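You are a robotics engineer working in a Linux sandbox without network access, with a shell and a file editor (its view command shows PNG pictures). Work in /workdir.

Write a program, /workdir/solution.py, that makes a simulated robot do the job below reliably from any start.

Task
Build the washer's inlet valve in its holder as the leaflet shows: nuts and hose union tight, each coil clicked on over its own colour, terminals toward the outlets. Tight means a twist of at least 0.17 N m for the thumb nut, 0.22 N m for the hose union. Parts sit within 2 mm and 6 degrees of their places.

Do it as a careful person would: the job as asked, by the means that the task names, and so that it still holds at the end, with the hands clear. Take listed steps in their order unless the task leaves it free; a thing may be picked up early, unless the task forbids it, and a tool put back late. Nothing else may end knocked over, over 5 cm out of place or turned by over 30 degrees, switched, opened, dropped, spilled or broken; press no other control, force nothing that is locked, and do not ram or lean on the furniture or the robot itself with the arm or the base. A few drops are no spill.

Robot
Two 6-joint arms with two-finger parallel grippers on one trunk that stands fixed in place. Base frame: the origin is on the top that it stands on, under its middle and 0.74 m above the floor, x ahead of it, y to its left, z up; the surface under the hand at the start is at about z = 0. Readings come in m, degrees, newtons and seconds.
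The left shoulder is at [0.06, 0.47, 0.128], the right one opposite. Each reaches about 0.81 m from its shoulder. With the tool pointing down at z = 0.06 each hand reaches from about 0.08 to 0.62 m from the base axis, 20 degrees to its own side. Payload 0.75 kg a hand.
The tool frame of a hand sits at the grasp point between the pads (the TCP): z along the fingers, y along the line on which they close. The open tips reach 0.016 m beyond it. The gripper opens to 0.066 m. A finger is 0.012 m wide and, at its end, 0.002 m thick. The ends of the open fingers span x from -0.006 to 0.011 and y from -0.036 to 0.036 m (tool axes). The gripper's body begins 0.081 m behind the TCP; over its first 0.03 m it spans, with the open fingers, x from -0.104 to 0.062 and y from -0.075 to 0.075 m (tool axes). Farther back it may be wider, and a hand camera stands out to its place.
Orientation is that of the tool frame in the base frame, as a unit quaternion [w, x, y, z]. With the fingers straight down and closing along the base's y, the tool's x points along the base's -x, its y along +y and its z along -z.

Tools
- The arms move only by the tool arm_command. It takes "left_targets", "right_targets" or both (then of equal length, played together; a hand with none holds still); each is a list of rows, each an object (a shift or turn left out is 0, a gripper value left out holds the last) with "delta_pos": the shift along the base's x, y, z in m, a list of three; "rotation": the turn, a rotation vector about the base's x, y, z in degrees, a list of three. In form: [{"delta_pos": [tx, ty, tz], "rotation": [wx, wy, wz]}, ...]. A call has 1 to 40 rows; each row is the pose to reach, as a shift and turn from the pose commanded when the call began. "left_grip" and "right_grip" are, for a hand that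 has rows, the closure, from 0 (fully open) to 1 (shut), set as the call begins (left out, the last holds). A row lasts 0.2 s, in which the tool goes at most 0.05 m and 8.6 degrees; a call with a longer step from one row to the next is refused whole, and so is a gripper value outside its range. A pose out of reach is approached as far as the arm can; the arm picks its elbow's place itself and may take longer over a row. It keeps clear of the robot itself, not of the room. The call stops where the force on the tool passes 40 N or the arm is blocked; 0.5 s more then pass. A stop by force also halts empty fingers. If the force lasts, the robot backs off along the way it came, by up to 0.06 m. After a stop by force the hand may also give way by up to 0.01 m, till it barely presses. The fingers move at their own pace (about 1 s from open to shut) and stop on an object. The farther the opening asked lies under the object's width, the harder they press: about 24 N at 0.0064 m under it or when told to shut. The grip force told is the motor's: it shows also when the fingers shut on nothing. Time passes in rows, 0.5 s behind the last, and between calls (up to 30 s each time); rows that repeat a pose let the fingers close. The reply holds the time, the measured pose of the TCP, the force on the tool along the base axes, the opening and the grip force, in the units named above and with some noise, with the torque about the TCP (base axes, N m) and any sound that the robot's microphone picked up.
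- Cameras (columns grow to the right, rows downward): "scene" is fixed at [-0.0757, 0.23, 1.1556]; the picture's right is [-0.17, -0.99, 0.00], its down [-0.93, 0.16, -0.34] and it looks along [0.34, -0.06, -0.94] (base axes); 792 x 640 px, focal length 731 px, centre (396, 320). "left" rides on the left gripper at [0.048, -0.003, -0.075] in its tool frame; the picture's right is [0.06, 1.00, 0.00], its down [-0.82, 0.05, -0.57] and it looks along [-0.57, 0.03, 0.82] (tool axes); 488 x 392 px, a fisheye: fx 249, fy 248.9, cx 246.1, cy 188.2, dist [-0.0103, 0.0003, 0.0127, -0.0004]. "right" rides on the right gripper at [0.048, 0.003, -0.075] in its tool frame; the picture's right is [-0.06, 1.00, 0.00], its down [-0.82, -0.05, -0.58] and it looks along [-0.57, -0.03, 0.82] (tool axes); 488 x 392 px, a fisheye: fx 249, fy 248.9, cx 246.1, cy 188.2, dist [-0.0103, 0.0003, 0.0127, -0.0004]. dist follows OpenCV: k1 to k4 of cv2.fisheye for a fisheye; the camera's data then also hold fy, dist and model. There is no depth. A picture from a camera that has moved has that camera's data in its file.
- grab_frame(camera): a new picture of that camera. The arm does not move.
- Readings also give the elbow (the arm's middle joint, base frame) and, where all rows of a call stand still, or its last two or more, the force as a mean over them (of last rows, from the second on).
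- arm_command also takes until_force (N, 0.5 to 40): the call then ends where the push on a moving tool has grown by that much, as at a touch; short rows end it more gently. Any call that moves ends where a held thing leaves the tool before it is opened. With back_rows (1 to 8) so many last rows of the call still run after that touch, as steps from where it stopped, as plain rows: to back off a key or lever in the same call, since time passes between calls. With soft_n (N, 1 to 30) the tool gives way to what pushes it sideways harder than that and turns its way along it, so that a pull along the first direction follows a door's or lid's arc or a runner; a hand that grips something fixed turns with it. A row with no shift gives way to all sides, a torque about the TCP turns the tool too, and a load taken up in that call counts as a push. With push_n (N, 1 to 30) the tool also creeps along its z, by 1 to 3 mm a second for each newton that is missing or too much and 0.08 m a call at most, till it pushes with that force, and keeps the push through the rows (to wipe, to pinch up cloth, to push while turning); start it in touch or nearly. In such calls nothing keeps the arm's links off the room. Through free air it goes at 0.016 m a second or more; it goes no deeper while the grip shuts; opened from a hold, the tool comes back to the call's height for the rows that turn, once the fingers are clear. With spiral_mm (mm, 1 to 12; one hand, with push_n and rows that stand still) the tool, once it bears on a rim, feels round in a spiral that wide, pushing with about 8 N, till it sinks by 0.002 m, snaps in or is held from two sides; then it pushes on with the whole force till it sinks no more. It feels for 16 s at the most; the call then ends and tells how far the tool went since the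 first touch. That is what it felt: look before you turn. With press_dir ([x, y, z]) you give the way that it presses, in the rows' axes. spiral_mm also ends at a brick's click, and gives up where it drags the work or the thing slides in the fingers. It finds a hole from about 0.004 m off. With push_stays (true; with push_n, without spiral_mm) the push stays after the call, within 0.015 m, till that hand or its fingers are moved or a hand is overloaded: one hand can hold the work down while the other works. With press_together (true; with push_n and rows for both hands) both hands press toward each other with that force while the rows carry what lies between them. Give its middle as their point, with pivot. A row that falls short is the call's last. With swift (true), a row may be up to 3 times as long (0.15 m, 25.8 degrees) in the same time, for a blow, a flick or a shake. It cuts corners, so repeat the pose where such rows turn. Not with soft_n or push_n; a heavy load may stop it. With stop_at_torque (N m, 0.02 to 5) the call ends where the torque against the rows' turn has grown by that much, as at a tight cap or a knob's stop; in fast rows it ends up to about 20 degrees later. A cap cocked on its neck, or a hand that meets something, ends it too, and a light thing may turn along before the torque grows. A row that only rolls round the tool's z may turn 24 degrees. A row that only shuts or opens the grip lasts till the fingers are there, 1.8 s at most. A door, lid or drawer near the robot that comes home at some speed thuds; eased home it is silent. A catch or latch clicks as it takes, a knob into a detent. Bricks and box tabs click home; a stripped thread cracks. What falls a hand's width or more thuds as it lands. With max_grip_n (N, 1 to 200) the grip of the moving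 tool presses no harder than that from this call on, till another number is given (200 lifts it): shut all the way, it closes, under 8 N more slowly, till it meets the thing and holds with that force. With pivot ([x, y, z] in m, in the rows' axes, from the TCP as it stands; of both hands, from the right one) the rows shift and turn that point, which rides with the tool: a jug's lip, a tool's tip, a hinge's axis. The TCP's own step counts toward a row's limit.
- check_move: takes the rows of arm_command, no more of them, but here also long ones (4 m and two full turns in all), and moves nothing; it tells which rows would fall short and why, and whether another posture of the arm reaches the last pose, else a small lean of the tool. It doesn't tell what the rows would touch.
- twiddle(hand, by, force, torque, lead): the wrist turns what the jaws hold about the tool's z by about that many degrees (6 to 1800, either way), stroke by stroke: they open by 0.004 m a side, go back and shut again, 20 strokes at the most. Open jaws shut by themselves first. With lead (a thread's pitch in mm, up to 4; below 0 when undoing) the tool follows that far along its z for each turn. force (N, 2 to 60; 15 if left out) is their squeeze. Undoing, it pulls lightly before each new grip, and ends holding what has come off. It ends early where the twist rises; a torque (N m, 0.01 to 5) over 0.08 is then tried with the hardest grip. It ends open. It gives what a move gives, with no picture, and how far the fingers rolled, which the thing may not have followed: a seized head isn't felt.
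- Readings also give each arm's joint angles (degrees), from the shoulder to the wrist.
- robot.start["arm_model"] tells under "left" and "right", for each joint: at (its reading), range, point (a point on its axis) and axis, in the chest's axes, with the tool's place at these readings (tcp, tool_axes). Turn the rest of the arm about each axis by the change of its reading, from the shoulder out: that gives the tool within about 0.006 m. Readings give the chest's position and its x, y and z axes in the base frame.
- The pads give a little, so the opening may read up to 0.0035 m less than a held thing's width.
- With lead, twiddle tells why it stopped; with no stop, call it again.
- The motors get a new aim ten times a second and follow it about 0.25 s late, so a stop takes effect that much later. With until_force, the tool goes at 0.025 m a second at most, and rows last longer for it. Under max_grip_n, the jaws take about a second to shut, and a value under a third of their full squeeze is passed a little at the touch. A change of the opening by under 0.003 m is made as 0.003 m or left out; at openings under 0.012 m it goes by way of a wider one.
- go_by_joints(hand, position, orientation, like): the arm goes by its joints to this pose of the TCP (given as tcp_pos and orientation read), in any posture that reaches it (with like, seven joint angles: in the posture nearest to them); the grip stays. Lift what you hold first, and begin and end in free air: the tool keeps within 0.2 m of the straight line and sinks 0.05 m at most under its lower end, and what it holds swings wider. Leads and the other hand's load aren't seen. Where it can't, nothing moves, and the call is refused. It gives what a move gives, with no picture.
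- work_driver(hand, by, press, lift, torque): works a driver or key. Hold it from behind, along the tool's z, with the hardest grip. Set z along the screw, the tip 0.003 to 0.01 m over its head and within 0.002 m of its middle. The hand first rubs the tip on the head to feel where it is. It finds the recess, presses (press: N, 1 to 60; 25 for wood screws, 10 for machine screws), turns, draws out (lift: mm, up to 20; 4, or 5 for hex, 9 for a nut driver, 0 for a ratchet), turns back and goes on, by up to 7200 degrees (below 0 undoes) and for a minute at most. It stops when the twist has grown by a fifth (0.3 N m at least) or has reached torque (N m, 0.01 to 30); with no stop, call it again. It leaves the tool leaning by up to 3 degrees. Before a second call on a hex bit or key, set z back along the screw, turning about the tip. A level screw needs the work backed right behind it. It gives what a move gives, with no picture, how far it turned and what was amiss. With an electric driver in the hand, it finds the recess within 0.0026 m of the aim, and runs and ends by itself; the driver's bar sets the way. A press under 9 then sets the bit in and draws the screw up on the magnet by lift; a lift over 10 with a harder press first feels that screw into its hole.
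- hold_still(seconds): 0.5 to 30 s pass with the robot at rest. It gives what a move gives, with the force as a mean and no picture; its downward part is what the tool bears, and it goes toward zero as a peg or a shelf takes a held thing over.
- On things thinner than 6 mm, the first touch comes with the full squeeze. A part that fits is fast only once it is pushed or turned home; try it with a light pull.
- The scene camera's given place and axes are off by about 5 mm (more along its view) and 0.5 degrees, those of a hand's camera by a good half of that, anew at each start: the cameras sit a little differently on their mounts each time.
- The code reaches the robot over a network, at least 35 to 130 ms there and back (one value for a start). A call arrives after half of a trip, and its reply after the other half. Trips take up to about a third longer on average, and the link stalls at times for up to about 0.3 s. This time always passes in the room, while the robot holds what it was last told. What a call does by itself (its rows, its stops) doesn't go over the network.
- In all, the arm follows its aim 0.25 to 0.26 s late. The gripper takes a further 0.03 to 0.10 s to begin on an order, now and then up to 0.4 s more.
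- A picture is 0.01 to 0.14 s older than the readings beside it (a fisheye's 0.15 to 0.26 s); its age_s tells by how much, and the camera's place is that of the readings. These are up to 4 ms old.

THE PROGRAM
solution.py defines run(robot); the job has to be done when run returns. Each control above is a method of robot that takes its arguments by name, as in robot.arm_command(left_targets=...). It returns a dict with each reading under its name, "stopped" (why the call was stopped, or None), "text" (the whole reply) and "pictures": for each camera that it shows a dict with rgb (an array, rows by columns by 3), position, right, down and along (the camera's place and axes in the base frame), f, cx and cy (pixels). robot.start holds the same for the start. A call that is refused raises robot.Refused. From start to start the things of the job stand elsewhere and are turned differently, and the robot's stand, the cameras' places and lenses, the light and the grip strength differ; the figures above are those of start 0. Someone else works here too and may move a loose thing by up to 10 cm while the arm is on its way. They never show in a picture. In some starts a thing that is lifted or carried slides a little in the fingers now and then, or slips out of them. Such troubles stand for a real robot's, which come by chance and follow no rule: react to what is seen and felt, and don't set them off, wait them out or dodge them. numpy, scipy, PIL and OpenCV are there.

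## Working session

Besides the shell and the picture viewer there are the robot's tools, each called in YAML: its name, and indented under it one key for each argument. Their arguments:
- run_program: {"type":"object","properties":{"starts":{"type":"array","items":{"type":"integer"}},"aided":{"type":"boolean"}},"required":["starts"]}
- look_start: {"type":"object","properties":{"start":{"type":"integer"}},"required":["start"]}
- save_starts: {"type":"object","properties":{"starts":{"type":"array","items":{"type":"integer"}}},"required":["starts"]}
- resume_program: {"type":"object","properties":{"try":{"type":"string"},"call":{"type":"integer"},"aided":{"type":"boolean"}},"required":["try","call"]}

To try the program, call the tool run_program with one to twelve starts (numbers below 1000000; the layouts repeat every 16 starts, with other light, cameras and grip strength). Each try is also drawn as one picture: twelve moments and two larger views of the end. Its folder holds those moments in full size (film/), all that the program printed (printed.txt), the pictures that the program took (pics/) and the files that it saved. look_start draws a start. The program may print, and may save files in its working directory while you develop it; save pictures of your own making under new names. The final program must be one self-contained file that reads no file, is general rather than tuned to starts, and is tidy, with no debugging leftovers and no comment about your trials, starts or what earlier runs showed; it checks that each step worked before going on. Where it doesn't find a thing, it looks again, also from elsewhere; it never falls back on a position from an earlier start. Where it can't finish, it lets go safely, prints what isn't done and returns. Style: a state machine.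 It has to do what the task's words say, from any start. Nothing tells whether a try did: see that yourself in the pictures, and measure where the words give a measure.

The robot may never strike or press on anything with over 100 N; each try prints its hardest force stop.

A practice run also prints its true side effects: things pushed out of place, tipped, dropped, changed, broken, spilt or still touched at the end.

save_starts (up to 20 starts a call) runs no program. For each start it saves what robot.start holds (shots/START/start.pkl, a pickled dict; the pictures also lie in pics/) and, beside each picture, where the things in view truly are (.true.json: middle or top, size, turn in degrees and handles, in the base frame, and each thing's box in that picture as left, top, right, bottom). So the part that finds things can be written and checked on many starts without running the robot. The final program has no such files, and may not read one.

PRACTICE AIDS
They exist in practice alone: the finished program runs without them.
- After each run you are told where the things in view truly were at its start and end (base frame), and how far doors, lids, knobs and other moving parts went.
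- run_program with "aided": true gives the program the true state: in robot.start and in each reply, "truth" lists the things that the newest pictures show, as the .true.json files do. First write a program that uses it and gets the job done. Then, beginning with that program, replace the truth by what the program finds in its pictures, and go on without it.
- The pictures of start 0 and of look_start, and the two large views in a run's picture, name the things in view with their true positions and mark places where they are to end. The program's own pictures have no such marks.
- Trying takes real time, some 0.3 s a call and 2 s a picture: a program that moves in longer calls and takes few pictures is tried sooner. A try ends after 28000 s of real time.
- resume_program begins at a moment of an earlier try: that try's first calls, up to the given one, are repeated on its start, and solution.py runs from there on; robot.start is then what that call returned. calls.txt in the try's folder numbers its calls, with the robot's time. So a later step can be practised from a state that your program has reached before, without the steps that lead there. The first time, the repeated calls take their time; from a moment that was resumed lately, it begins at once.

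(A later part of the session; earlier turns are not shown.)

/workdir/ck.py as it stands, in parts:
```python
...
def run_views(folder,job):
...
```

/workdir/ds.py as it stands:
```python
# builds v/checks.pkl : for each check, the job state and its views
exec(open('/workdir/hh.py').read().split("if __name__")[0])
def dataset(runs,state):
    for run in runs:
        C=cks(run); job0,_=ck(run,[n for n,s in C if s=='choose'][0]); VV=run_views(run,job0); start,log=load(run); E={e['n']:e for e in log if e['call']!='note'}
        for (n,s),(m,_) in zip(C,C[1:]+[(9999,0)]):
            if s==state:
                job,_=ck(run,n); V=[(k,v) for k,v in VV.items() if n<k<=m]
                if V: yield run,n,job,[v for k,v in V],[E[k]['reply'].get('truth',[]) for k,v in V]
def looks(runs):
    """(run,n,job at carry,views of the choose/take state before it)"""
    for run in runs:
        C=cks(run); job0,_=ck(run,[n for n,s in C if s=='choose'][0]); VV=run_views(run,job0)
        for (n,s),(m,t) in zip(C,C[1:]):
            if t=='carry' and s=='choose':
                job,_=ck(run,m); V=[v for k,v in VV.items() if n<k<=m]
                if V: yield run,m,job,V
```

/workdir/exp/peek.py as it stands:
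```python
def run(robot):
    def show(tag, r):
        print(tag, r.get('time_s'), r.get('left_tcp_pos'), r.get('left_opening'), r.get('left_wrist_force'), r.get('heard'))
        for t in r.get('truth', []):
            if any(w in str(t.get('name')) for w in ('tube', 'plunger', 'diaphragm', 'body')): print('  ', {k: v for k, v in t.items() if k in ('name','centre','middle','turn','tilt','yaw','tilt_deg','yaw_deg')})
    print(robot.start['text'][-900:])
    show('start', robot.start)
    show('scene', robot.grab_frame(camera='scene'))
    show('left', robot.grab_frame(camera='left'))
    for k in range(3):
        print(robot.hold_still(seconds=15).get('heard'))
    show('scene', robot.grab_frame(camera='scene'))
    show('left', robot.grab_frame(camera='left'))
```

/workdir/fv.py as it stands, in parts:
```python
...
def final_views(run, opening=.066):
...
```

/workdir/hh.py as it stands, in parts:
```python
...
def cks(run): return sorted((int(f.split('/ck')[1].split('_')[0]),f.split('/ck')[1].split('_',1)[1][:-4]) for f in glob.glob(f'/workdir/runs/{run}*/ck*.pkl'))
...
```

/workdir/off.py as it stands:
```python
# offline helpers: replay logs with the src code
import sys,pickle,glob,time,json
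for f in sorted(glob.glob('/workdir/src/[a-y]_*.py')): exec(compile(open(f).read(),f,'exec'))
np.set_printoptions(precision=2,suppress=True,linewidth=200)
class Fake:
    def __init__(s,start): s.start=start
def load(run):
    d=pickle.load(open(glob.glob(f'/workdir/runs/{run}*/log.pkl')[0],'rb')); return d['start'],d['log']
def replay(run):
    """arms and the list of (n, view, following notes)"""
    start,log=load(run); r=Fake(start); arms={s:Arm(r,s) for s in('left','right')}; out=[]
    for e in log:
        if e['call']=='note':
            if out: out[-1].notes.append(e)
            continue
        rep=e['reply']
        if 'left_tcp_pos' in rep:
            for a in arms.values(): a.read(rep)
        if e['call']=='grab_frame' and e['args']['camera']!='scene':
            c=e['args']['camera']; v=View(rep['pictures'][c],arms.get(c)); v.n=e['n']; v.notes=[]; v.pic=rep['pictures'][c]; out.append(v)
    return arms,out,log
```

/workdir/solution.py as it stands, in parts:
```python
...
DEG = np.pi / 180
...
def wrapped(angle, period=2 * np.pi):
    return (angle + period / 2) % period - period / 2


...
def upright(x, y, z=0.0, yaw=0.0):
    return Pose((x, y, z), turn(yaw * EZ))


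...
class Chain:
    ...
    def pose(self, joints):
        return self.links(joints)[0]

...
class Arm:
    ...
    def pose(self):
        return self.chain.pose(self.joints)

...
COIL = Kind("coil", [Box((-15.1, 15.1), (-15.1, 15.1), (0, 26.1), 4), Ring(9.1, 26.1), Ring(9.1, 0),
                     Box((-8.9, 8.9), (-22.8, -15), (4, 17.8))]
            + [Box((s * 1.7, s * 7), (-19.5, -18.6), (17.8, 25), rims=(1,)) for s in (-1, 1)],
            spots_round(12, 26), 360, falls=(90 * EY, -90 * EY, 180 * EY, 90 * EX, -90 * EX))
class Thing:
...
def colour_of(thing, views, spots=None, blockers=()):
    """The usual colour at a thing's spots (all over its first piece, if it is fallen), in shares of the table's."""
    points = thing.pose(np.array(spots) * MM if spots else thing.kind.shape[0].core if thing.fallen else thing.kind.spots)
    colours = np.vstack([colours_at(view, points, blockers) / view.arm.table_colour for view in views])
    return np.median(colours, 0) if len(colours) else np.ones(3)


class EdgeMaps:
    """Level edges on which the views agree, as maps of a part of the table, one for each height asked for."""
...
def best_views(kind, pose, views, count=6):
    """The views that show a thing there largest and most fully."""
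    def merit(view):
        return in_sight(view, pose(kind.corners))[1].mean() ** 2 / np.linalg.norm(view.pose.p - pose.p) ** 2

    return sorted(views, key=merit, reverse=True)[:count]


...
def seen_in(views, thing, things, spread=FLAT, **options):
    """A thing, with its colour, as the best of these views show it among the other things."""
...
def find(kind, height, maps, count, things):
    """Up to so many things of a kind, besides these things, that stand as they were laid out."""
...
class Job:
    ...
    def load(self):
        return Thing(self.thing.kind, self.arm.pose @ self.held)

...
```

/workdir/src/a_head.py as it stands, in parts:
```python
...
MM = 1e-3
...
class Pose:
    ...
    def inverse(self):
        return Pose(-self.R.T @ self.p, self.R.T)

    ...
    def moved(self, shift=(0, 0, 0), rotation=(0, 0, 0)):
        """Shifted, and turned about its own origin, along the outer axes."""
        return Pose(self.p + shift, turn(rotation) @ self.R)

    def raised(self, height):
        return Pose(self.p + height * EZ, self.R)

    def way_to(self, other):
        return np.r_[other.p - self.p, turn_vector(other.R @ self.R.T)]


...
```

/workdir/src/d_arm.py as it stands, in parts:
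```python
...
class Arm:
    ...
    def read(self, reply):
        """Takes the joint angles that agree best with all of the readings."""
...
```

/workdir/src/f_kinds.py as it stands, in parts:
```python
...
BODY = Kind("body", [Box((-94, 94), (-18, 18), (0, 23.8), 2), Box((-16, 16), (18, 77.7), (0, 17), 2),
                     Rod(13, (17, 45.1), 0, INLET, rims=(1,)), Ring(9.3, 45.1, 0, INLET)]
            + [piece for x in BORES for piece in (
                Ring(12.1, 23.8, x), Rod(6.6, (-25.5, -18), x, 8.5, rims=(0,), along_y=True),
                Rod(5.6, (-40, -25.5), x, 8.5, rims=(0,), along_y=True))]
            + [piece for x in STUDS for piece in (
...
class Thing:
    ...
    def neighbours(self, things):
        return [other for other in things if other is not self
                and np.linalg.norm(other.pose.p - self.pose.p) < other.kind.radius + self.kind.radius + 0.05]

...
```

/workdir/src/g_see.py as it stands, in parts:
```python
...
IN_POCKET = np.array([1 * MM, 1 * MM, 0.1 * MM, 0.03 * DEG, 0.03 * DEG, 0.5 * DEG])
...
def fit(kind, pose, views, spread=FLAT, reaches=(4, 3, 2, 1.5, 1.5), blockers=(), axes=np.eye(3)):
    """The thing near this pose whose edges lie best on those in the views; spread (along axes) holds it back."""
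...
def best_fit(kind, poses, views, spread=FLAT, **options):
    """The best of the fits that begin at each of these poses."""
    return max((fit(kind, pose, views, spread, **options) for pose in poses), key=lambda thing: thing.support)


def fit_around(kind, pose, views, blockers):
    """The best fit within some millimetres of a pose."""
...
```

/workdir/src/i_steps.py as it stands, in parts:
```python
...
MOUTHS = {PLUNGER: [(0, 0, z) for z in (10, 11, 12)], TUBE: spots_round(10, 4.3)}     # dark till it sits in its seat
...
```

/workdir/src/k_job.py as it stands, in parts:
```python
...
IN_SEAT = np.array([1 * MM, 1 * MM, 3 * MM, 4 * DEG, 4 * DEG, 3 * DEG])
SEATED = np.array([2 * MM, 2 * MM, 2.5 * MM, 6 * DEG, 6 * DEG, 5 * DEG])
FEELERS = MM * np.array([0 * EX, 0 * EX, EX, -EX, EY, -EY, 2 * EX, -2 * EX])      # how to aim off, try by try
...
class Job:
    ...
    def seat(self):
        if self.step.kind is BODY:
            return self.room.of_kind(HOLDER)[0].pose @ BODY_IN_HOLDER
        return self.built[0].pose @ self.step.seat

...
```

View /workdir/v/m.png

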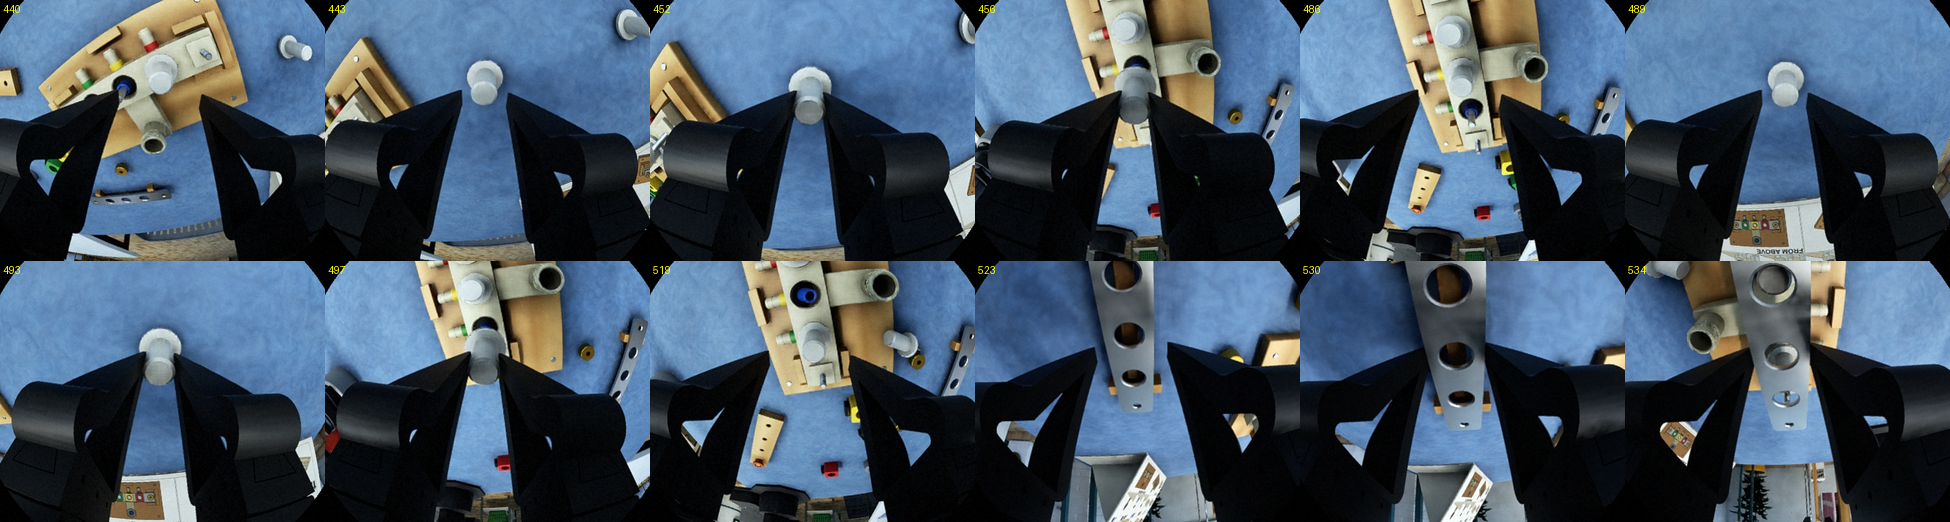

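```bash
cd /workdir; cp exp/peek.py solution.py
```

```text
(no output)
```

resume_program:
  try: "046_start112"
  call: 459
  aided: true

```text
start 112: the program ran to its end; ended at 804 s after 7 calls; force stops 0; side effects: iv tube2 is still touched; picture: runs/048_start112/film.png
truly, at the start (base frame, m): valve body middle [0.435, 0.371, 0.024], turned -92.0 degrees; diaphragm middle [0.177, 0.224, 0.008], turned -85.0 degrees; plunger middle [0.188, -0.09, 0.02], turned -123.0 degrees; guide tube middle [0.41, 0.188, 0.021], turned -79.0 degrees; diaphragm middle [0.328, 0.362, 0.008], turned -112.0 degrees; plunger middle [0.166, -0.124, 0.02], turned -123.0 degrees; guide tube middle [0.328, 0.275, 0.021], turned -99.0 degrees; diaphragm middle [0.228, 0.392, 0.008], turned -93.0 degrees; plunger middle [0.144, -0.157, 0.02], turned -123.0 degrees; guide tube middle [0.329, 0.426, 0.021], turned -105.0 degrees; clamp plate middle [0.493, -0.064, 0.016], turned -100.0 degrees; inlet strainer middle [0.19, 0.314, 0.014], turned -122.0 degrees; seal ring middle [0.118, -0.196, 0.025], turned -123.0 degrees; red coil middle [0.263, -0.257, 0.013], turned -93.0 degrees; yellow coil middle [0.327, -0.078, 0.013], turned -94.0 degrees; green coil middle [0.348, -0.135, 0.013], turned -60.0 degrees
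truly, at the end (base frame, m): valve body middle [0.309, 0.08, 0.036], turned -90.0 degrees; guide tube middle [0.29, 0.119, 0.052], turned -96.0 degrees; guide tube middle [0.29, 0.08, 0.052], turned -173.0 degrees; diaphragm middle [0.29, 0.039, 0.035], turned -127.0 degrees; guide tube middle [0.29, 0.039, 0.068], turned 166.0 degrees; clamp plate middle [0.493, -0.064, 0.016], turned -100.0 degrees; inlet strainer middle [0.19, 0.314, 0.014], turned -122.0 degrees; seal ring middle [0.119, -0.197, 0.025], turned -123.0 degrees; red coil middle [0.263, -0.257, 0.013], turned -93.0 degrees; yellow coil middle [0.327, -0.078, 0.013], turned -94.0 degrees; green coil middle [0.348, -0.135, 0.013], turned -60.0 degrees; thumb nut middle [0.414, -0.017, 0.008], turned -115.0 degrees; thumb nut middle [0.403, -0.143, 0.008], turned -107.0 degrees; hose union middle [0.358, -0.271, 0.021], turned -75.0 degrees; plate rest middle [0.493, -0.064, 0.007], turned -100.0 degrees; plunger block middle [0.153, -0.145, 0.013], turned -123.0 degrees
0.309, 0.08, 0.036], 'yaw': -90.0, 'tilt': 0}
   {'name': 'diaphragm', 'centre': [0.291, 0.12, 0.035], 'yaw': -83.0, 'tilt': 0}
   {'name': 'plunger', 'centre': [0.291, 0.119, 0.048], 'yaw': -90.0, 'tilt': 0}
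   {'name': 'guide tube', 'centre': [0.29, 0.119, 0.052], 'yaw': -96.0, 'tilt': 0}
   {'name': 'diaphragm', 'centre': [0.29, 0.08, 0.035], 'yaw': -130.0, 'tilt': 0}
   {'name': 'plunger', 'centre': [0.29, 0.08, 0.048], 'yaw': -120.0, 'tilt': 0}
   {'name': 'guide tube', 'centre': [0.29, 0.08, 0.052], 'yaw': -173.0, 'tilt': 0}
   {'name': 'diaphragm', 'centre': [0.29, 0.039, 0.035], 'yaw': -127.0, 'tilt': 0}
   {'name': 'plunger', 'centre': [0.29, 0.039, 0.048], 'yaw': 151.0, 'tilt': 1}
   {'name': 'guide tube', 'centre': [0.291, 0.038, 0.066], 'yaw': 166.0, 'tilt': 0}
None
None
None
scene None None None None None
   {'name': 'valve body', 'centre': [0.309, 0.08, 0.036], 'yaw': -90.0, 'tilt': 0}
   {'name': 'diaphragm', 'centre': [0.291, 0.12, 0.035], 'yaw': -83.0, 'tilt': 0}
   {'name': 'plunger', 'centre': [0.291, 0.119, 0.048], 'yaw': -90.0, 'tilt': 0}
   {'name': 'guide tube', 'centre': [0.29, 0.119, 0.052], 'yaw': -96.0, 'tilt': 0}
   {'name': 'diaphragm', 'centre': [0.29, 0.08, 0.035], 'yaw': -130.0, 'tilt': 0}
   {'name': 'plunger', 'centre': [0.29, 0.08, 0.048], 'yaw': -120.0, 'tilt': 0}
   {'name': 'guide tube', 'centre': [0.29, 0.08, 0.052], 'yaw': -173.0, 'tilt': 0}
   {'name': 'diaphragm', 'centre': [0.29, 0.039, 0.035], 'yaw': -127.0, 'tilt': 0}
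   {'name': 'plunger', 'centre': [0.29, 0.039, 0.048], 'yaw': 151.0, 'tilt': 1}
   {'name': 'guide tube', 'centre': [0.29, 0.039, 0.068], 'yaw': 166.0, 'tilt': 1}
left None None None None None
   {'name': 'valve body', 'centre': [0.309, 0.08, 0.036], 'yaw': -90.0, 'tilt': 0}
   {'name': 'diaphragm', 'centre': [0.291, 0.12, 0.035], 'yaw': -83.0, 'tilt': 0}
   {'name': 'plunger', 'centre': [0.291, 0.119, 0.048], 'yaw': -90.0, 'tilt': 0}
   {'name': 'guide tube', 'centre': [0.29, 0.119, 0.052], 'yaw': -96.0, 'tilt': 0}
   {'name': 'diaphragm', 'centre': [0.29, 0.08, 0.035], 'yaw': -130.0, 'tilt': 0}
   {'name': 'plunger', 'centre': [0.29, 0.08, 0.048], 'yaw': -120.0, 'tilt': 0}
   {'name': 'guide tube', 'centre': [0.29, 0.08, 0.052], 'yaw': -173.0, 'tilt': 0}
   {'name': 'diaphragm', 'centre': [0.29, 0.039, 0.035], 'yaw': -127.0, 'tilt': 0}
   {'name': 'plunger', 'centre': [0.29, 0.039, 0.048], 'yaw': 151.0, 'tilt': 1}
   {'name': 'guide tube', 'centre': [0.29, 0.039, 0.068], 'yaw': 166.0, 'tilt': 1}
```

```bash
cd /workdir; cp solution_045.py solution.py
```

```text
(no output)
```

```bash
cd /workdir; cmp solution.py solution_045.py && echo same; cat runs/048_start112/printed.txt | head -30 | cut -c1-400
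cat > t44.py <<'EOF'
# coil facing: support and terminal darkness for the four quarter turns, in surveys
from fv import *
from ck import _fmt
import re
BLOCK=[(x,y,17.8) for x in (-7,0,7) for y in (-21.5,-17)]
out=[]
for run in sorted(glob.glob('runs/04[56]_start*')):
    run=run.split('/')[1]; s=int(run.split('start')[1])
    arms,V,S=final_views(run)
    T={}
    for c in('scene','left','right'):
        for t in json.load(open(f'/workdir/shots/{s}/pics/000_{c}.true.json'))['things']: T[tuple(t['centre'])]=t
    maps=EdgeMaps(S,np.array([0,-.45]),np.array([.6,.1]))
    coils=find(COIL,0,maps,3,[])
    for c in coils:
        t=min((t for t in T.values() if 'coil' in t['name']),key=lambda t:np.linalg.norm(np.array(t['centre'][:2])-c.pose.p[:2]))
        near=best_views(COIL,c.pose,S); row=[]
        for k in range(4):
            f=seen_in(S,Thing(COIL,c.pose@upright(0,0,0,k*90*DEG)),[o for o in coils if o is not c])
            row.append('%4.0f s%.2f d%.2f'%(wrapped(f.pose.yaw-t['yaw']*DEG)/DEG,f.support,colour_of(f,near,BLOCK,[f]).max()))
        print(s,t['name'][:3],' | '.join(row),flush=True)
        out.append((run,t,c.pose.p,c.pose.R))
    pickle.dump(out,open('v/coils.pkl','wb'))
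    del V,S,maps
EOF
nohup python3 t44.py > v/t44.txt 2>&1 &
cp exp/peek.py solution.py
```

```text
same
time_s: 757.1
left_tcp_pos: [0.2912, 0.034, 0.086]
left_orientation: [0.005, 0.796, 0.604, 0.019]
left_wrist_force: [3.3, -6.2, 0.3]
left_torque: [0.17, 0.07, 0.01]
left_opening: 0.0166
left_grasp_force: 28.9
left_joint angles: [63.0, 30.0, 0.0, 74.0, -2.4, 75.9, -42.1]
left_elbow: [0.152, 0.2901, 0.358]
right_tcp_pos: [0.2809, -0.388, 0.2024]
right_orientation: [-0.014, -0.203, 0.979, 0.009]
right_wrist_force: [0.0, -0.5, 0.3]
right_torque: [-0.01, 0.01, 0.02]
right_opening: 0.0496
right_grasp_force: 0.1
right_joint angles: [19.3, -22.2, 0.0, 117.2, 1.3, 86.5, -4.2]
right_elbow: [0.0051, -0.489, 0.428]
left joints allow a turn about the tool's z of: [130.0, -210.0]
chest position: [-0.0001, -0.0, 0.128]
chest axes: [[1.0, 0.0, 0.0], [0.0, 1.0, 0.0], [0.0, 0.0, 1.0]]
start 757.1 [0.2912, 0.034, 0.086] 0.0166 [3.3, -6.2, 0.3] None
   {'name': 'valve body', 'centre': [0.309, 0.08, 0.036], 'yaw': -90.0, 'tilt': 0}
   {'name': 'diaphragm', 'centre': [0.291, 0.12, 0.035], 'yaw': -83.0, 'tilt': 0}
   {'name': 'plunger', 'centre': [0.291, 0.119, 0.048], 'yaw': -90.0, 'tilt': 0}
   {'name': 'guide tube', 'centre': [0.29, 0.119, 0.052], 'yaw': -96.0, 'tilt': 0}
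   {'name': 'diaphragm', 'centre': [0.29, 0.08, 0.035], 'yaw': -130.0, 'tilt': 0}
   {'name': 'plunger', 'centre': [0.29, 0.08, 0.048], 'yaw': -120.0, 'tilt': 0}
   {'name': 'guide tube', 'centre': [0.29, 0.08, 0.052], 'yaw': -173.0, 'tilt': 0}
   {'name': 'diaphragm', 'centre': [0.29, 0.039, 0.035], 'yaw': -127.0, 'tilt': 0}
   {'name': 'plunger', 'centre': [0.29, 0.039, 0.048], 'yaw': 151.0, 'tilt': 1}
```

resume_program:
  try: "046_start112"
  call: 467
  aided: true

```text
start 112: the program ran to its end; ended at 816 s after 7 calls; force stops 0; side effects: iv tube2 is still touched; picture: runs/049_start112/film.png
truly, at the start (base frame, m): valve body middle [0.435, 0.371, 0.024], turned -92.0 degrees; diaphragm middle [0.177, 0.224, 0.008], turned -85.0 degrees; plunger middle [0.188, -0.09, 0.02], turned -123.0 degrees; guide tube middle [0.41, 0.188, 0.021], turned -79.0 degrees; diaphragm middle [0.328, 0.362, 0.008], turned -112.0 degrees; plunger middle [0.166, -0.124, 0.02], turned -123.0 degrees; guide tube middle [0.328, 0.275, 0.021], turned -99.0 degrees; diaphragm middle [0.228, 0.392, 0.008], turned -93.0 degrees; plunger middle [0.144, -0.157, 0.02], turned -123.0 degrees; guide tube middle [0.329, 0.426, 0.021], turned -105.0 degrees; clamp plate middle [0.493, -0.064, 0.016], turned -100.0 degrees; inlet strainer middle [0.19, 0.314, 0.014], turned -122.0 degrees; seal ring middle [0.118, -0.196, 0.025], turned -123.0 degrees; red coil middle [0.263, -0.257, 0.013], turned -93.0 degrees; yellow coil middle [0.327, -0.078, 0.013], turned -94.0 degrees; green coil middle [0.348, -0.135, 0.013], turned -60.0 degrees
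truly, at the end (base frame, m): valve body middle [0.309, 0.08, 0.036], turned -90.0 degrees; guide tube middle [0.29, 0.121, 0.052], turned -97.0 degrees; diaphragm middle [0.29, 0.08, 0.039], turned -73.0 degrees; plunger middle [0.407, 0.003, 0.007], turned -170.0 degrees; guide tube middle [0.382, 0.016, 0.019], turned 57.0 degrees; guide tube middle [0.289, 0.041, 0.053], turned 166.0 degrees; clamp plate middle [0.493, -0.064, 0.016], turned -100.0 degrees; inlet strainer middle [0.19, 0.314, 0.014], turned -122.0 degrees; seal ring middle [0.119, -0.197, 0.025], turned -123.0 degrees; red coil middle [0.263, -0.257, 0.013], turned -93.0 degrees; yellow coil middle [0.327, -0.078, 0.013], turned -94.0 degrees; green coil middle [0.348, -0.135, 0.013], turned -60.0 degrees; thumb nut middle [0.414, -0.017, 0.008], turned -115.0 degrees; thumb nut middle [0.403, -0.143, 0.008], turned -107.0 degrees; hose union middle [0.358, -0.271, 0.021], turned -75.0 degrees; plunger block middle [0.153, -0.145, 0.013], turned -123.0 degrees
w': 166.0, 'tilt': 0}
   {'name': 'plunger block', 'centre': [0.153, -0.145, 0.013], 'yaw': -123.0, 'tilt': 0}
scene None None None None None
   {'name': 'valve body', 'centre': [0.309, 0.08, 0.036], 'yaw': -90.0, 'tilt': 0}
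   {'name': 'guide tube', 'centre': [0.29, 0.12, 0.052], 'yaw': -97.0, 'tilt': 0}
   {'name': 'diaphragm', 'centre': [0.29, 0.08, 0.039], 'yaw': -73.0, 'tilt': 32}
   {'name': 'plunger', 'centre': [0.407, 0.003, 0.007], 'yaw': -170.0, 'tilt': 75}
   {'name': 'guide tube', 'centre': [0.382, 0.016, 0.019], 'yaw': 57.0, 'tilt': 71}
   {'name': 'diaphragm', 'centre': [0.29, 0.04, 0.035], 'yaw': -127.0, 'tilt': 0}
   {'name': 'guide tube', 'centre': [0.289, 0.04, 0.052], 'yaw': 166.0, 'tilt': 0}
left None None None None None
   {'name': 'valve body', 'centre': [0.309, 0.08, 0.036], 'yaw': -90.0, 'tilt': 0}
   {'name': 'guide tube', 'centre': [0.29, 0.12, 0.052], 'yaw': -97.0, 'tilt': 0}
   {'name': 'diaphragm', 'centre': [0.29, 0.08, 0.039], 'yaw': -73.0, 'tilt': 32}
   {'name': 'plunger', 'centre': [0.407, 0.003, 0.007], 'yaw': -170.0, 'tilt': 75}
   {'name': 'guide tube', 'centre': [0.382, 0.016, 0.019], 'yaw': 57.0, 'tilt': 71}
   {'name': 'guide tube', 'centre': [0.289, 0.04, 0.052], 'yaw': 166.0, 'tilt': 0}
None
None
None
scene None None None None None
   {'name': 'valve body', 'centre': [0.309, 0.08, 0.036], 'yaw': -90.0, 'tilt': 0}
   {'name': 'guide tube', 'centre': [0.29, 0.121, 0.052], 'yaw': -97.0, 'tilt': 0}
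   {'name': 'diaphragm', 'centre': [0.29, 0.08, 0.039], 'yaw': -73.0, 'tilt': 30}
   {'name': 'plunger', 'centre': [0.407, 0.003, 0.007], 'yaw': -170.0, 'tilt': 75}
   {'name': 'guide tube', 'centre': [0.382, 0.016, 0.019], 'yaw': 57.0, 'tilt': 71}
   {'name': 'guide tube', 'centre': [0.289, 0.041, 0.053], 'yaw': 166.0, 'tilt': 0}
   {'name': 'plunger block', 'centre': [0.153, -0.145, 0.013], 'yaw': -123.0, 'tilt': 0}
left None None None None None
   {'name': 'valve body', 'centre': [0.309, 0.08, 0.036], 'yaw': -90.0, 'tilt': 0}
   {'name': 'guide tube', 'centre': [0.29, 0.121, 0.052], 'yaw': -97.0, 'tilt': 0}
   {'name': 'diaphragm', 'centre': [0.29, 0.08, 0.039], 'yaw': -73.0, 'tilt': 30}
   {'name': 'plunger', 'centre': [0.407, 0.003, 0.007], 'yaw': -170.0, 'tilt': 75}
   {'name': 'guide tube', 'centre': [0.382, 0.016, 0.019], 'yaw': 57.0, 'tilt': 71}
   {'name': 'guide tube', 'centre': [0.289, 0.041, 0.053], 'yaw': 166.0, 'tilt': 0}
   {'name': 'plunger block', 'centre': [0.153, -0.145, 0.013], 'yaw': -123.0, 'tilt': 0}
```

```bash
cd /workdir; cp solution_045.py solution.py; cat v/t44.txt
```

```text
[773, 930]
100 red    1 s0.84 d0.24 |   91 s0.66 d0.69 | -180 s0.60 d0.67 |  -89 s0.54 d0.88
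100 yel    1 s0.86 d0.32 |   91 s0.60 d1.12 | -180 s0.64 d0.56 |  -90 s0.67 d1.07
100 gre    1 s0.84 d0.37 |   91 s0.57 d0.67 | -179 s0.60 d0.29 |  -89 s0.65 d0.76
[1008, 905]
101 yel    0 s0.75 d0.34 |   90 s0.49 d1.07 | -180 s0.53 d0.74 |  -90 s0.51 d0.70
101 red    0 s0.75 d0.44 |   90 s0.55 d0.72 | -180 s0.54 d0.41 |  -90 s0.55 d0.87
101 gre    0 s0.75 d0.64 |   90 s0.54 d0.79 |  180 s0.54 d0.42 |  -90 s0.55 d0.61
[789, 945]
102 yel   -1 s0.87 d0.30 |   89 s0.61 d1.01 |  179 s0.62 d0.69 |  -91 s0.65 d0.87
102 red   -0 s0.83 d0.35 |   90 s0.60 d0.79 |  180 s0.63 d0.39 |  -90 s0.62 d0.65
102 gre   -0 s0.82 d0.39 |   90 s0.56 d0.53 |  180 s0.57 d0.19 |  -90 s0.63 d1.09
[901, 1009]
103 yel    1 s0.89 d0.45 |   91 s0.60 d1.09 | -179 s0.59 d0.54 |  -89 s0.61 d0.97
103 red   -0 s0.85 d0.18 |   90 s0.63 d0.66 | -180 s0.71 d0.37 |  -90 s0.60 d0.54
103 gre   -0 s0.51 d1.18 |   90 s0.37 d1.03 | -180 s0.38 d0.26 |  -90 s0.41 d0.94
[1124, 851]
104 yel    1 s0.72 d0.15 |   90 s0.56 d0.76 | -180 s0.55 d0.52 |  -90 s0.51 d0.86
104 gre   -0 s0.74 d0.80 |   90 s0.55 d0.83 |  180 s0.58 d0.36 |  -90 s0.59 d0.72
104 red    0 s0.72 d0.38 |   90 s0.51 d0.84 |  180 s0.54 d0.41 |  -90 s0.55 d1.02
[1020, 945]
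105 yel    1 s0.82 d0.70 |   91 s0.56 d1.29 | -179 s0.59 d0.37 |  -89 s0.63 d0.75
105 gre    1 s0.81 d0.22 |   91 s0.58 d0.81 | -179 s0.58 d0.46 |  -89 s0.62 d0.50
105 red    1 s0.80 d0.49 |   91 s0.59 d0.89 | -179 s0.55 d0.49 |  -89 s0.57 d0.92
[686, 945]
106 gre    0 s0.88 d0.33 |   90 s0.62 d0.83 | -180 s0.60 d0.31 |  -90 s0.68 d0.80
106 red    0 s0.82 d0.20 |   90 s0.62 d1.02 | -180 s0.64 d0.69 |  -90 s0.54 d0.67
106 yel    0 s0.79 d0.31 |   90 s0.56 d0.92 | -180 s0.59 d1.03 |  -90 s0.62 d0.68
[730, 1026]
107 yel    0 s0.84 d0.37 |   90 s0.60 d0.86 | -180 s0.59 d0.95 |  -90 s0.58 d1.00
107 gre    1 s0.85 d0.53 |   91 s0.61 d0.88 | -179 s0.65 d0.40 |  -89 s0.62 d0.59
107 red    1 s0.79 d0.30 |   91 s0.62 d0.95 | -179 s0.63 d0.90 |  -89 s0.53 d0.56
[976, 816]
108 gre    0 s0.85 d0.52 |   90 s0.62 d0.84 | -180 s0.57 d0.46 |  -90 s0.62 d0.50
108 red    0 s0.83 d0.34 |   90 s0.63 d0.84 | -180 s0.62 d0.51 |  -90 s0.58 d0.85
108 yel    0 s0.84 d0.56 |   90 s0.54 d0.94 | -180 s0.60 d0.75 |  -90 s0.64 d1.01
[992, 995]
109 red   -1 s0.83 d0.27 |   90 s0.63 d0.90 |  180 s0.56 d0.70 |  -90 s0.51 d0.71
109 gre   -1 s0.83 d0.52 |   89 s0.58 d0.88 |  179 s0.55 d0.40 |  -91 s0.63 d0.70
109 yel   -1 s0.80 d0.54 |   89 s0.59 d1.06 |  179 s0.58 d0.70 |  -90 s0.59 d0.70
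110 gre    0 s0.70 d0.34 |   90 s0.52 d0.81 |  180 s0.52 d0.52 |  -90 s0.49 d0.65
110 yel   -0 s0.69 d0.46 |   90 s0.47 d1.08 | -180 s0.51 d0.79 |  -90 s0.53 d1.06
110 red   -0 s0.65 d0.21 |   90 s0.60 d0.66 |  180 s0.57 d0.81 |  -90 s0.48 d0.73
```

```bash
cd /workdir; sleep 60; tail -22 v/t44.txt; cat hh.py | head -30; ls runs | grep -E "^04[1-4]"
```

```text
110 gre    0 s0.70 d0.34 |   90 s0.52 d0.81 |  180 s0.52 d0.52 |  -90 s0.49 d0.65
110 yel   -0 s0.69 d0.46 |   90 s0.47 d1.08 | -180 s0.51 d0.79 |  -90 s0.53 d1.06
110 red   -0 s0.65 d0.21 |   90 s0.60 d0.66 |  180 s0.57 d0.81 |  -90 s0.48 d0.73
[932, 1018]
111 yel   -0 s0.89 d0.59 |   89 s0.57 d0.92 |  180 s0.62 d0.64 |  -90 s0.69 d1.23
111 red   -0 s0.85 d0.20 |   90 s0.63 d0.71 |  180 s0.63 d0.53 |  -90 s0.59 d0.72
111 gre   -1 s0.84 d0.25 |   89 s0.66 d0.64 |  179 s0.63 d0.73 |  -91 s0.60 d0.37
112 yel    0 s0.84 d0.18 |   90 s0.61 d0.77 |  180 s0.64 d0.51 |  -90 s0.60 d0.72
112 gre   -0 s0.82 d0.54 |   90 s0.58 d0.51 |  180 s0.64 d0.50 |  -90 s0.64 d0.93
112 red  180 s0.65 d0.65 |  -90 s0.52 d0.69 |    0 s0.77 d0.10 |   90 s0.60 d0.64
[1047, 832]
113 gre   -0 s0.74 d0.43 |   90 s0.52 d0.70 |  180 s0.51 d0.49 |  -90 s0.56 d0.63
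113 red    0 s0.70 d0.23 |   91 s0.51 d0.92 | -180 s0.55 d0.95 |  -89 s0.49 d0.68
113 yel    0 s0.71 d0.37 |   90 s0.48 d1.68 |  180 s0.54 d1.44 |  -90 s0.48 d0.80
[1029, 910]
114 red   -0 s0.74 d0.64 |   90 s0.53 d1.04 |  180 s0.52 d0.42 |  -90 s0.55 d0.46
114 yel   -0 s0.77 d0.35 |   90 s0.59 d0.78 |  180 s0.59 d0.63 |  -90 s0.56 d0.82
114 gre   -0 s0.75 d0.73 |   90 s0.55 d0.65 |  180 s0.59 d0.30 |  -90 s0.57 d0.70
[996, 874]
115 red    0 s0.86 d0.81 |   90 s0.64 d0.98 |  180 s0.57 d0.47 |  -90 s0.56 d0.67
115 yel   -0 s0.83 d0.47 |   90 s0.57 d1.10 |  180 s0.59 d0.69 |  -90 s0.57 d0.81
115 gre   -0 s0.84 d0.36 |   90 s0.58 d0.79 |  180 s0.61 d0.35 |  -90 s0.62 d0.55
# hh.py RUN: error of the believed in-hand place (tool axes, mm) at each carry / put_in / later checkpoint, against the truth
exec(open('/workdir/off.py').read()); exec(open('/workdir/ck.py').read().replace('from off import *',''))
NAME={'body':'valve body','strainer':'inlet strainer','seal':'seal ring'}
MID={'body':(0,19.3,24),'thumb nut':(0,0,8),'diaphragm':(0,0,8),'plunger':(0,0,15),'guide tube':(0,0,21),'clamp plate':(0,0,2),'strainer':(0,0,14),'seal':(0,0,2.5),'hose union':(0,0,21),'coil':(0,-4,13)}
def cks(run): return sorted((int(f.split('/ck')[1].split('_')[0]),f.split('/ck')[1].split('_',1)[1][:-4]) for f in glob.glob(f'/workdir/runs/{run}*/ck*.pkl'))
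def mid(t,pose=None): return (pose or t.pose)(np.array(MID[t.kind.name])*MM)
def true_near(T,t,p):
    c=[x for x in T if NAME.get(t.kind.name,t.kind.name) in x['name'] and 'block' not in x['name']]
    return min(c,key=lambda x:np.linalg.norm(x['centre']-p)) if c else None
def gauge(run,log):
    n=[n for n,s in cks(run) if s=='choose'][0]; job,_=ck(run,n); T={tuple(t['centre']):t for e in log if e['n']<=n and e['call']!='note' for t in e['reply'].get('truth',[])}.values(); A,B=[],[]
    for t in job.room.things:
        if t.kind.name in MID and t.kind is not BODY:
            x=true_near(T,t,mid(t))
            if x and np.linalg.norm(x['centre']-mid(t))<.015: A.append(x['centre'][:2]); B.append(mid(t)[:2])
    A,B=np.array(A)@(1,1j),np.array(B)@(1,1j); w=np.vdot(A-A.mean(),B-B.mean()); w/=abs(w)
    return lambda c:(lambda z:np.array([z.real,z.imag,c[2]]))((c[0]+1j*c[1]-A.mean())*w+B.mean())
if __name__=='__main__':
  run=sys.argv[1]; start,log=load(run); G=gauge(run,log); E={e['n']:e for e in log if e['call']!='note'}; C=cks(run)
  for i,(n,s) in enumerate(C):
    if s in('carry','put_in','set_down'):
        job,_=ck(run,n); a=job.arm; out=[]
        for k in ([n-1,n] if s=='carry' else [n]):
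            r=E[k]['reply']
            if k<n and 'left_tcp_pos' not in r: r={**E[k-1]['reply'],**r}
            if k<n or 'left_tcp_pos' in r: a.read(r)
            p=mid(job.thing,a.pose@job.held); x=true_near(r.get('truth',[]),job.thing,p)
            out.append(str((a.pose.R.T@(G(x['centre'])-p)*1000).round(1))+(' t%d'%x.get('tilt',0)) if x else '-')
        _print(('\n%d %-12s %s '%(n,job.thing.kind.name,a.side[0]) if s=='carry' else '')+' '.join(out),end=' ')
  _print()
041_start60
041_start61
041_start62
041_start63
041_start64
041_start65
041_start66
041_start67
042_start66
043_start68
043_start69
043_start70
043_start71
043_start72
043_start73
043_start74
043_start75
044_start76
044_start77
044_start78
044_start79
044_start80
044_start81
```

```bash
cd /workdir; cat > t45.py <<'EOF'
exec(open('/workdir/ds.py').read())
say=lambda *a:None
runs=sorted(r.split('/')[1] for r in glob.glob('runs/04[34]_*'))
part=runs[int(sys.argv[1])::2]
for run in part:
    C=cks(run); job0,_=ck(run,[n for n,s in C if s=='choose'][0]); VV=run_views(run,job0)
    for (n,s),(m,_) in zip(C,C[1:]+[(9999,0)]):
        V=[v for k,v in VV.items() if n<k<=m]
        if not V or s not in('choose','check','let_go'): continue
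        if s=='choose':
            if m==9999: continue
            job,name=ck(run,m)
            if name!='take' or job.thing.kind is not COIL: continue
            t=job.thing; bl=t.neighbours(job.room.things)
            _print('L',run,n,['%.2f'%fit_around(COIL,t.pose@upright(0,0,0,k*90*DEG),V[-1:],bl).support for k in range(4)],flush=True)
        elif s=='check':
            job,_=ck(run,n); t=job.thing; kind=t.kind
            if kind in MOUTHS or kind is BODY: continue
            bl=t.neighbours(job.room.things); seat=t.pose
            for vs in ([V[:1]]+[V[1:]+V[:1]]*(len(V)>1)):
                home=fit(kind,seat,vs,IN_SEAT,(2.5,2,1.5,1.5),bl)
                high=best_fit(kind,[seat.raised(z*MM) for z in (4,8,12)],vs,IN_SEAT,blockers=bl)
                multi=best_fit(kind,[seat.moved(d) for d in FEELERS[1:6]],vs,IN_SEAT,reaches=(2.5,2,1.5,1.5),blockers=bl)
                b=fit(BODY,job.built[0].pose,vs,IN_POCKET,(3,2,1.5,1.5),job.built[1:]+[t]); s2=b.pose@job.built[0].pose.inverse@seat
                re=fit(kind,s2,vs,IN_SEAT,(2.5,2,1.5,1.5),bl)
                rev=fit(kind,seat@upright(0,0,0,np.pi),vs,IN_SEAT,(2.5,2,1.5,1.5),bl).support if kind is COIL else 0
                _print('C',run[-7:],n,'%-11s'%kind.name,len(vs),int(job.felt_home),*['%.2f %4.1f'%(x.support,(x.pose.p-seat.p)[2]*1000) for x in(home,high,multi,re)],'body %.2f %.1f'%(b.support,np.linalg.norm(s2.p-seat.p)*1000),'off %.2f'%np.abs(seat.way_to(multi.pose)/SEATED).max(),'rev %.2f'%rev,sep=' | ',flush=True)
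EOF
(python3 t45.py 0 > v/t45a.txt 2>&1 &  python3 t45.py 1 > v/t45b.txt 2>&1; wait); cat v/t45?.txt | grep -v '^C' | head -70
```

```text
L 043_start68 1043 ['0.90', '0.59', '0.66', '0.63']
L 043_start68 1067 ['0.89', '0.65', '0.68', '0.63']
L 043_start68 1104 ['0.88', '0.60', '0.67', '0.65']
L 043_start68 1127 ['0.89', '0.60', '0.65', '0.64']
L 043_start68 1163 ['0.88', '0.59', '0.65', '0.60']
Traceback (most recent call last):
  File "/workdir/t45.py", line 6, in <module>
    C=cks(run); job0,_=ck(run,[n for n,s in C if s=='choose'][0]); VV=run_views(run,job0)
                                                                      ~~~~~~~~~^^^^^^^^^^
  File "<string>", line 16, in run_views
  File "/workdir/src/d_arm.py", line 130, in read
    self.clicked |= bool(re.search("heard:.*(snap|click)", reply["text"]))
                         ^^^^^^^^^
AttributeError: 'Thing' object has no attribute 'search'
Traceback (most recent call last):
  File "/workdir/t45.py", line 6, in <module>
    C=cks(run); job0,_=ck(run,[n for n,s in C if s=='choose'][0]); VV=run_views(run,job0)
                                                                      ~~~~~~~~~^^^^^^^^^^
  File "<string>", line 16, in run_views
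  File "/workdir/src/d_arm.py", line 130, in read
    self.clicked |= bool(re.search("heard:.*(snap|click)", reply["text"]))
                         ^^^^^^^^^
AttributeError: 'Thing' object has no attribute 'search'
```

```bash
cd /workdir; sed -i 's/re=fit(kind,s2/rf=fit(kind,s2/; s/multi,re)\]/multi,rf)]/' t45.py; (python3 t45.py 0 > v/t45a.txt 2>&1 &  python3 t45.py 1 > v/t45b.txt 2>&1; wait); python3 - <<'EOF'
import re,numpy as np,collections
L=[l for f in 'ab' for l in open(f'/workdir/v/t45{f}.txt')]
print([l for l in L if l[0] not in 'LC'][:5])
M=np.array([[float(x) for x in re.findall(r"'([\d.]+)'",l)] for l in L if l[0]=='L']); d=M[:,0]-M[:,1:].max(1); print(len(M),np.sort(d)[:8],np.median(d))
K=collections.defaultdict(list)
for l in L:
    if l[0]=='C':
        p=[x.strip() for x in l.split('|')]; K[p[3]].append((l,[float(x) for q in p[6:10] for x in q.split()],float(p[10].split()[1]),float(p[10].split()[2]),float(p[11].split()[1]),float(p[12].split()[1])))
for k,r in K.items():
    A=np.array([x[1] for x in r]); print(k,len(r),'home',np.percentile(A[:,0],[0,10,50]).round(2),'multi',np.percentile(A[:,4],[0,10,50]).round(2),'refit',np.percentile(A[:,6],[0,10,50]).round(2),'off max',max(x[4] for x in r),'body',np.percentile([x[2] for x in r],[0,50]).round(2),np.percentile([x[3] for x in r],[50,100]), 'rev margin',min(x[1][4]-x[5] for x in r).__round__(2))
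for k,r in K.items():
    for l,a,*_ in r:
        if a[0]<.4 or a[2]>a[0]+.07 or _[2]>.85 or ' | 5 | ' in l: print(l.rstrip())
EOF
```

```text
[]
71 [-0.14 -0.13 -0.09 -0.07 -0.07 -0.05 -0.05 -0.02] 0.18999999999999995
diaphragm 30 home [0.04 0.15 0.83] multi [0.13 0.18 0.84] refit [0.05 0.14 0.84] off max 0.68 body [0.56 0.66] [0.3 0.9] rev margin 0.13
clamp plate 12 home [0.39 0.4  0.6 ] multi [0.52 0.54 0.62] refit [0.51 0.54 0.62] off max 1.3 body [0.46 0.62] [0.4 0.9] rev margin 0.52
thumb nut 19 home [0.07 0.37 0.61] multi [0.1  0.49 0.66] refit [0.06 0.45 0.68] off max 0.7 body [0.53 0.65] [0.5 1. ] rev margin 0.1
strainer 8 home [0.24 0.37 0.62] multi [0.65 0.66 0.7 ] refit [0.59 0.62 0.68] off max 0.77 body [0.59 0.7 ] [0.25 0.8 ] rev margin 0.65
seal 10 home [0.48 0.52 0.58] multi [0.6  0.67 0.72] refit [0.48 0.52 0.57] off max 1.05 body [0.6  0.66] [0.2 0.8] rev margin 0.6
hose union 7 home [0.42 0.43 0.48] multi [0.49 0.51 0.68] refit [0.35 0.45 0.68] off max 0.95 body [0.53 0.69] [1.2 1.4] rev margin 0.49
coil 21 home [0.58 0.73 0.78] multi [0.69 0.74 0.79] refit [0.61 0.74 0.79] off max 0.65 body [0.45 0.65] [0.3 0.8] rev margin 0.17
C | start70 | 206 | diaphragm   | 1 | 1 | 0.34 -0.7 | 0.82  2.5 | 0.85  0.7 | 0.85  0.7 | body 0.59 0.9 | off 0.66 | rev 0.00
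C | start71 | 216 | diaphragm   | 1 | 1 | 0.38  0.6 | 0.35  7.9 | 0.85 -0.2 | 0.85 -0.3 | body 0.63 0.9 | off 0.61 | rev 0.00
C | start75 | 290 | diaphragm   | 1 | 1 | 0.39 -0.7 | 0.82  1.6 | 0.84 -0.4 | 0.84 -0.2 | body 0.68 0.8 | off 0.59 | rev 0.00
C | start77 | 163 | diaphragm   | 1 | 0 | 0.04 -0.0 | 0.40 11.9 | 0.18  0.8 | 0.05 -0.1 | body 0.68 0.2 | off 0.68 | rev 0.00
C | start77 | 163 | diaphragm   | 5 | 0 | 0.12  1.4 | 0.36  7.5 | 0.13 -0.3 | 0.12  1.4 | body 0.67 0.1 | off 0.52 | rev 0.00
C | start81 | 164 | diaphragm   | 1 | 0 | 0.14  0.7 | 0.45 11.9 | 0.16  0.7 | 0.07 -0.2 | body 0.65 0.5 | off 0.57 | rev 0.00
C | start81 | 164 | diaphragm   | 5 | 0 | 0.15  0.6 | 0.33  7.4 | 0.16 -0.5 | 0.14  0.8 | body 0.64 0.3 | off 0.51 | rev 0.00
C | start68 | 557 | clamp plate | 1 | 1 | 0.39  1.4 | 0.65  7.5 | 0.58  1.0 | 0.57  1.1 | body 0.74 0.7 | off 0.65 | rev 0.00
C | start68 | 557 | clamp plate | 5 | 1 | 0.39  1.1 | 0.41  3.4 | 0.63  0.8 | 0.62  0.9 | body 0.67 0.7 | off 0.62 | rev 0.00
C | start74 | 533 | clamp plate | 1 | 1 | 0.71  1.4 | 0.75  3.9 | 0.75  3.3 | 0.71  1.6 | body 0.64 0.3 | off 1.30 | rev 0.00
C | start71 | 568 | clamp plate | 1 | 1 | 0.74  2.7 | 0.74  3.4 | 0.74  2.7 | 0.72  2.3 | body 0.58 0.4 | off 1.09 | rev 0.00
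C | start71 | 568 | clamp plate | 5 | 1 | 0.64  1.1 | 0.63  1.6 | 0.64  1.1 | 0.64  1.1 | body 0.58 0.4 | off 0.50 | rev 0.00
C | start73 | 455 | clamp plate | 1 | 1 | 0.51  1.6 | 0.61  4.7 | 0.52  2.3 | 0.51  1.4 | body 0.60 0.6 | off 0.91 | rev 0.00
C | start75 | 640 | clamp plate | 1 | 1 | 0.55  1.3 | 0.71 10.0 | 0.59  0.7 | 0.54  1.5 | body 0.46 0.2 | off 0.85 | rev 0.00
C | start75 | 640 | clamp plate | 5 | 1 | 0.44  0.7 | 0.41  3.1 | 0.54  0.8 | 0.55  0.8 | body 0.60 0.9 | off 0.77 | rev 0.00
C | start68 | 839 | thumb nut   | 1 | 1 | 0.48 -0.8 | 0.69  2.1 | 0.64  0.2 | 0.64 -0.8 | body 0.73 0.4 | off 0.35 | rev 0.00
C | start70 | 789 | thumb nut   | 1 | 1 | 0.44  0.3 | 0.68  2.3 | 0.59 -0.4 | 0.61 -0.5 | body 0.77 1.0 | off 0.59 | rev 0.00
C | start69 | 843 | thumb nut   | 1 | 0 | 0.07 -0.3 | 0.17  5.4 | 0.11  0.3 | 0.06 -0.1 | body 0.67 0.5 | off 0.56 | rev 0.00
C | start69 | 843 | thumb nut   | 5 | 0 | 0.09  0.8 | 0.12  5.0 | 0.10  0.7 | 0.09  1.0 | body 0.63 0.4 | off 0.59 | rev 0.00
C | start73 | 731 | thumb nut   | 1 | 1 | 0.46  1.3 | 0.59  2.6 | 0.58  0.0 | 0.59  0.6 | body 0.64 0.8 | off 0.53 | rev 0.00
C | start73 | 731 | thumb nut   | 5 | 1 | 0.61  0.3 | 0.58  1.7 | 0.62  0.5 | 0.62  0.5 | body 0.60 0.6 | off 0.38 | rev 0.00
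C | start75 | 783 | thumb nut   | 1 | 1 | 0.45  1.1 | 0.72  1.0 | 0.73  0.2 | 0.73  0.3 | body 0.62 0.9 | off 0.70 | rev 0.00
C | start75 | 897 | thumb nut   | 1 | 1 | 0.56  1.5 | 0.68  2.7 | 0.62  1.0 | 0.68  1.9 | body 0.74 0.5 | off 0.39 | rev 0.00
C | start75 | 897 | thumb nut   | 5 | 1 | 0.64  1.3 | 0.63  2.6 | 0.66  0.9 | 0.67  0.9 | body 0.65 0.6 | off 0.37 | rev 0.00
C | start71 | 871 | strainer    | 1 | 1 | 0.24  0.6 | 0.40  7.3 | 0.68 -0.9 | 0.68 -1.0 | body 0.59 0.8 | off 0.77 | rev 0.00
C | start71 | 871 | strainer    | 5 | 1 | 0.55  0.6 | 0.59  1.5 | 0.67  0.4 | 0.67  0.4 | body 0.60 0.6 | off 0.62 | rev 0.00
C | start72 | 836 | seal        | 1 | 1 | 0.61  2.4 | 0.72  3.7 | 0.74  2.2 | 0.56  1.5 | body 0.74 0.2 | off 0.87 | rev 0.00
C | start72 | 836 | seal        | 5 | 1 | 0.59 -0.3 | 0.68  0.9 | 0.70  0.7 | 0.58 -0.3 | body 0.65 0.1 | off 0.68 | rev 0.00
C | start71 | 936 | seal        | 1 | 1 | 0.57  2.0 | 0.69  4.1 | 0.68  2.6 | 0.58  2.2 | body 0.72 0.2 | off 1.05 | rev 0.00
C | start71 | 936 | seal        | 5 | 1 | 0.48 -0.0 | 0.54  1.1 | 0.60  0.3 | 0.52 -0.1 | body 0.62 0.1 | off 0.61 | rev 0.00
C | start73 | 829 | seal        | 1 | 1 | 0.53  1.3 | 0.73  3.2 | 0.72  2.5 | 0.55  1.3 | body 0.63 0.1 | off 0.99 | rev 0.00
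C | start73 | 829 | seal        | 5 | 1 | 0.55  0.1 | 0.68  1.0 | 0.70  0.5 | 0.54  0.1 | body 0.60 0.1 | off 0.59 | rev 0.00
C | start68 | 1040 | hose union  | 1 | 1 | 0.42  0.2 | 0.49  2.6 | 0.69  2.4 | 0.69  2.3 | body 0.73 1.2 | off 0.95 | rev 0.00
C | start70 | 967 | hose union  | 1 | 1 | 0.43  0.6 | 0.69  2.2 | 0.68  2.0 | 0.68  1.9 | body 0.65 1.4 | off 0.80 | rev 0.00
C | start71 | 1046 | hose union  | 1 | 1 | 0.48  1.3 | 0.68  2.2 | 0.52  1.5 | 0.68  2.0 | body 0.72 1.3 | off 0.58 | rev 0.00
C | start73 | 947 | hose union  | 1 | 1 | 0.57  1.7 | 0.69  2.1 | 0.69  2.0 | 0.70  1.9 | body 0.63 1.3 | off 0.79 | rev 0.00
```

```bash
cd /workdir; python3 - <<'EOF'
import re
for f in 'ab':
    for l in open(f'/workdir/v/t45{f}.txt'):
        if l[0]=='L':
            m=[float(x) for x in re.findall(r"'([\d.]+)'",l)]
            if m[0]-max(m[1:])<.1: print(l.rstrip())
EOF
```

```text
L 044_start76 558 ['0.64', '0.28', '0.44', '0.59']
L 044_start76 595 ['0.77', '0.45', '0.60', '0.76']
L 044_start76 630 ['0.80', '0.70', '0.78', '0.66']
L 044_start76 665 ['0.60', '0.33', '0.55', '0.65']
L 044_start76 756 ['0.87', '0.74', '0.84', '0.75']
L 044_start76 790 ['0.76', '0.83', '0.78', '0.34']
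L 044_start80 854 ['0.63', '0.64', '0.49', '0.40']
L 044_start80 887 ['0.71', '0.84', '0.61', '0.29']
L 044_start80 918 ['0.63', '0.68', '0.50', '0.32']
L 044_start77 862 ['0.50', '0.31', '0.51', '0.59']
L 044_start77 928 ['0.76', '0.64', '0.69', '0.63']
L 044_start77 966 ['0.56', '0.54', '0.49', '0.30']
L 044_start77 1168 ['0.62', '0.52', '0.76', '0.68']
L 044_start81 662 ['0.51', '0.30', '0.37', '0.53']
L 044_start81 702 ['0.76', '0.35', '0.75', '0.83']
L 044_start81 760 ['0.70', '0.65', '0.50', '0.44']
```

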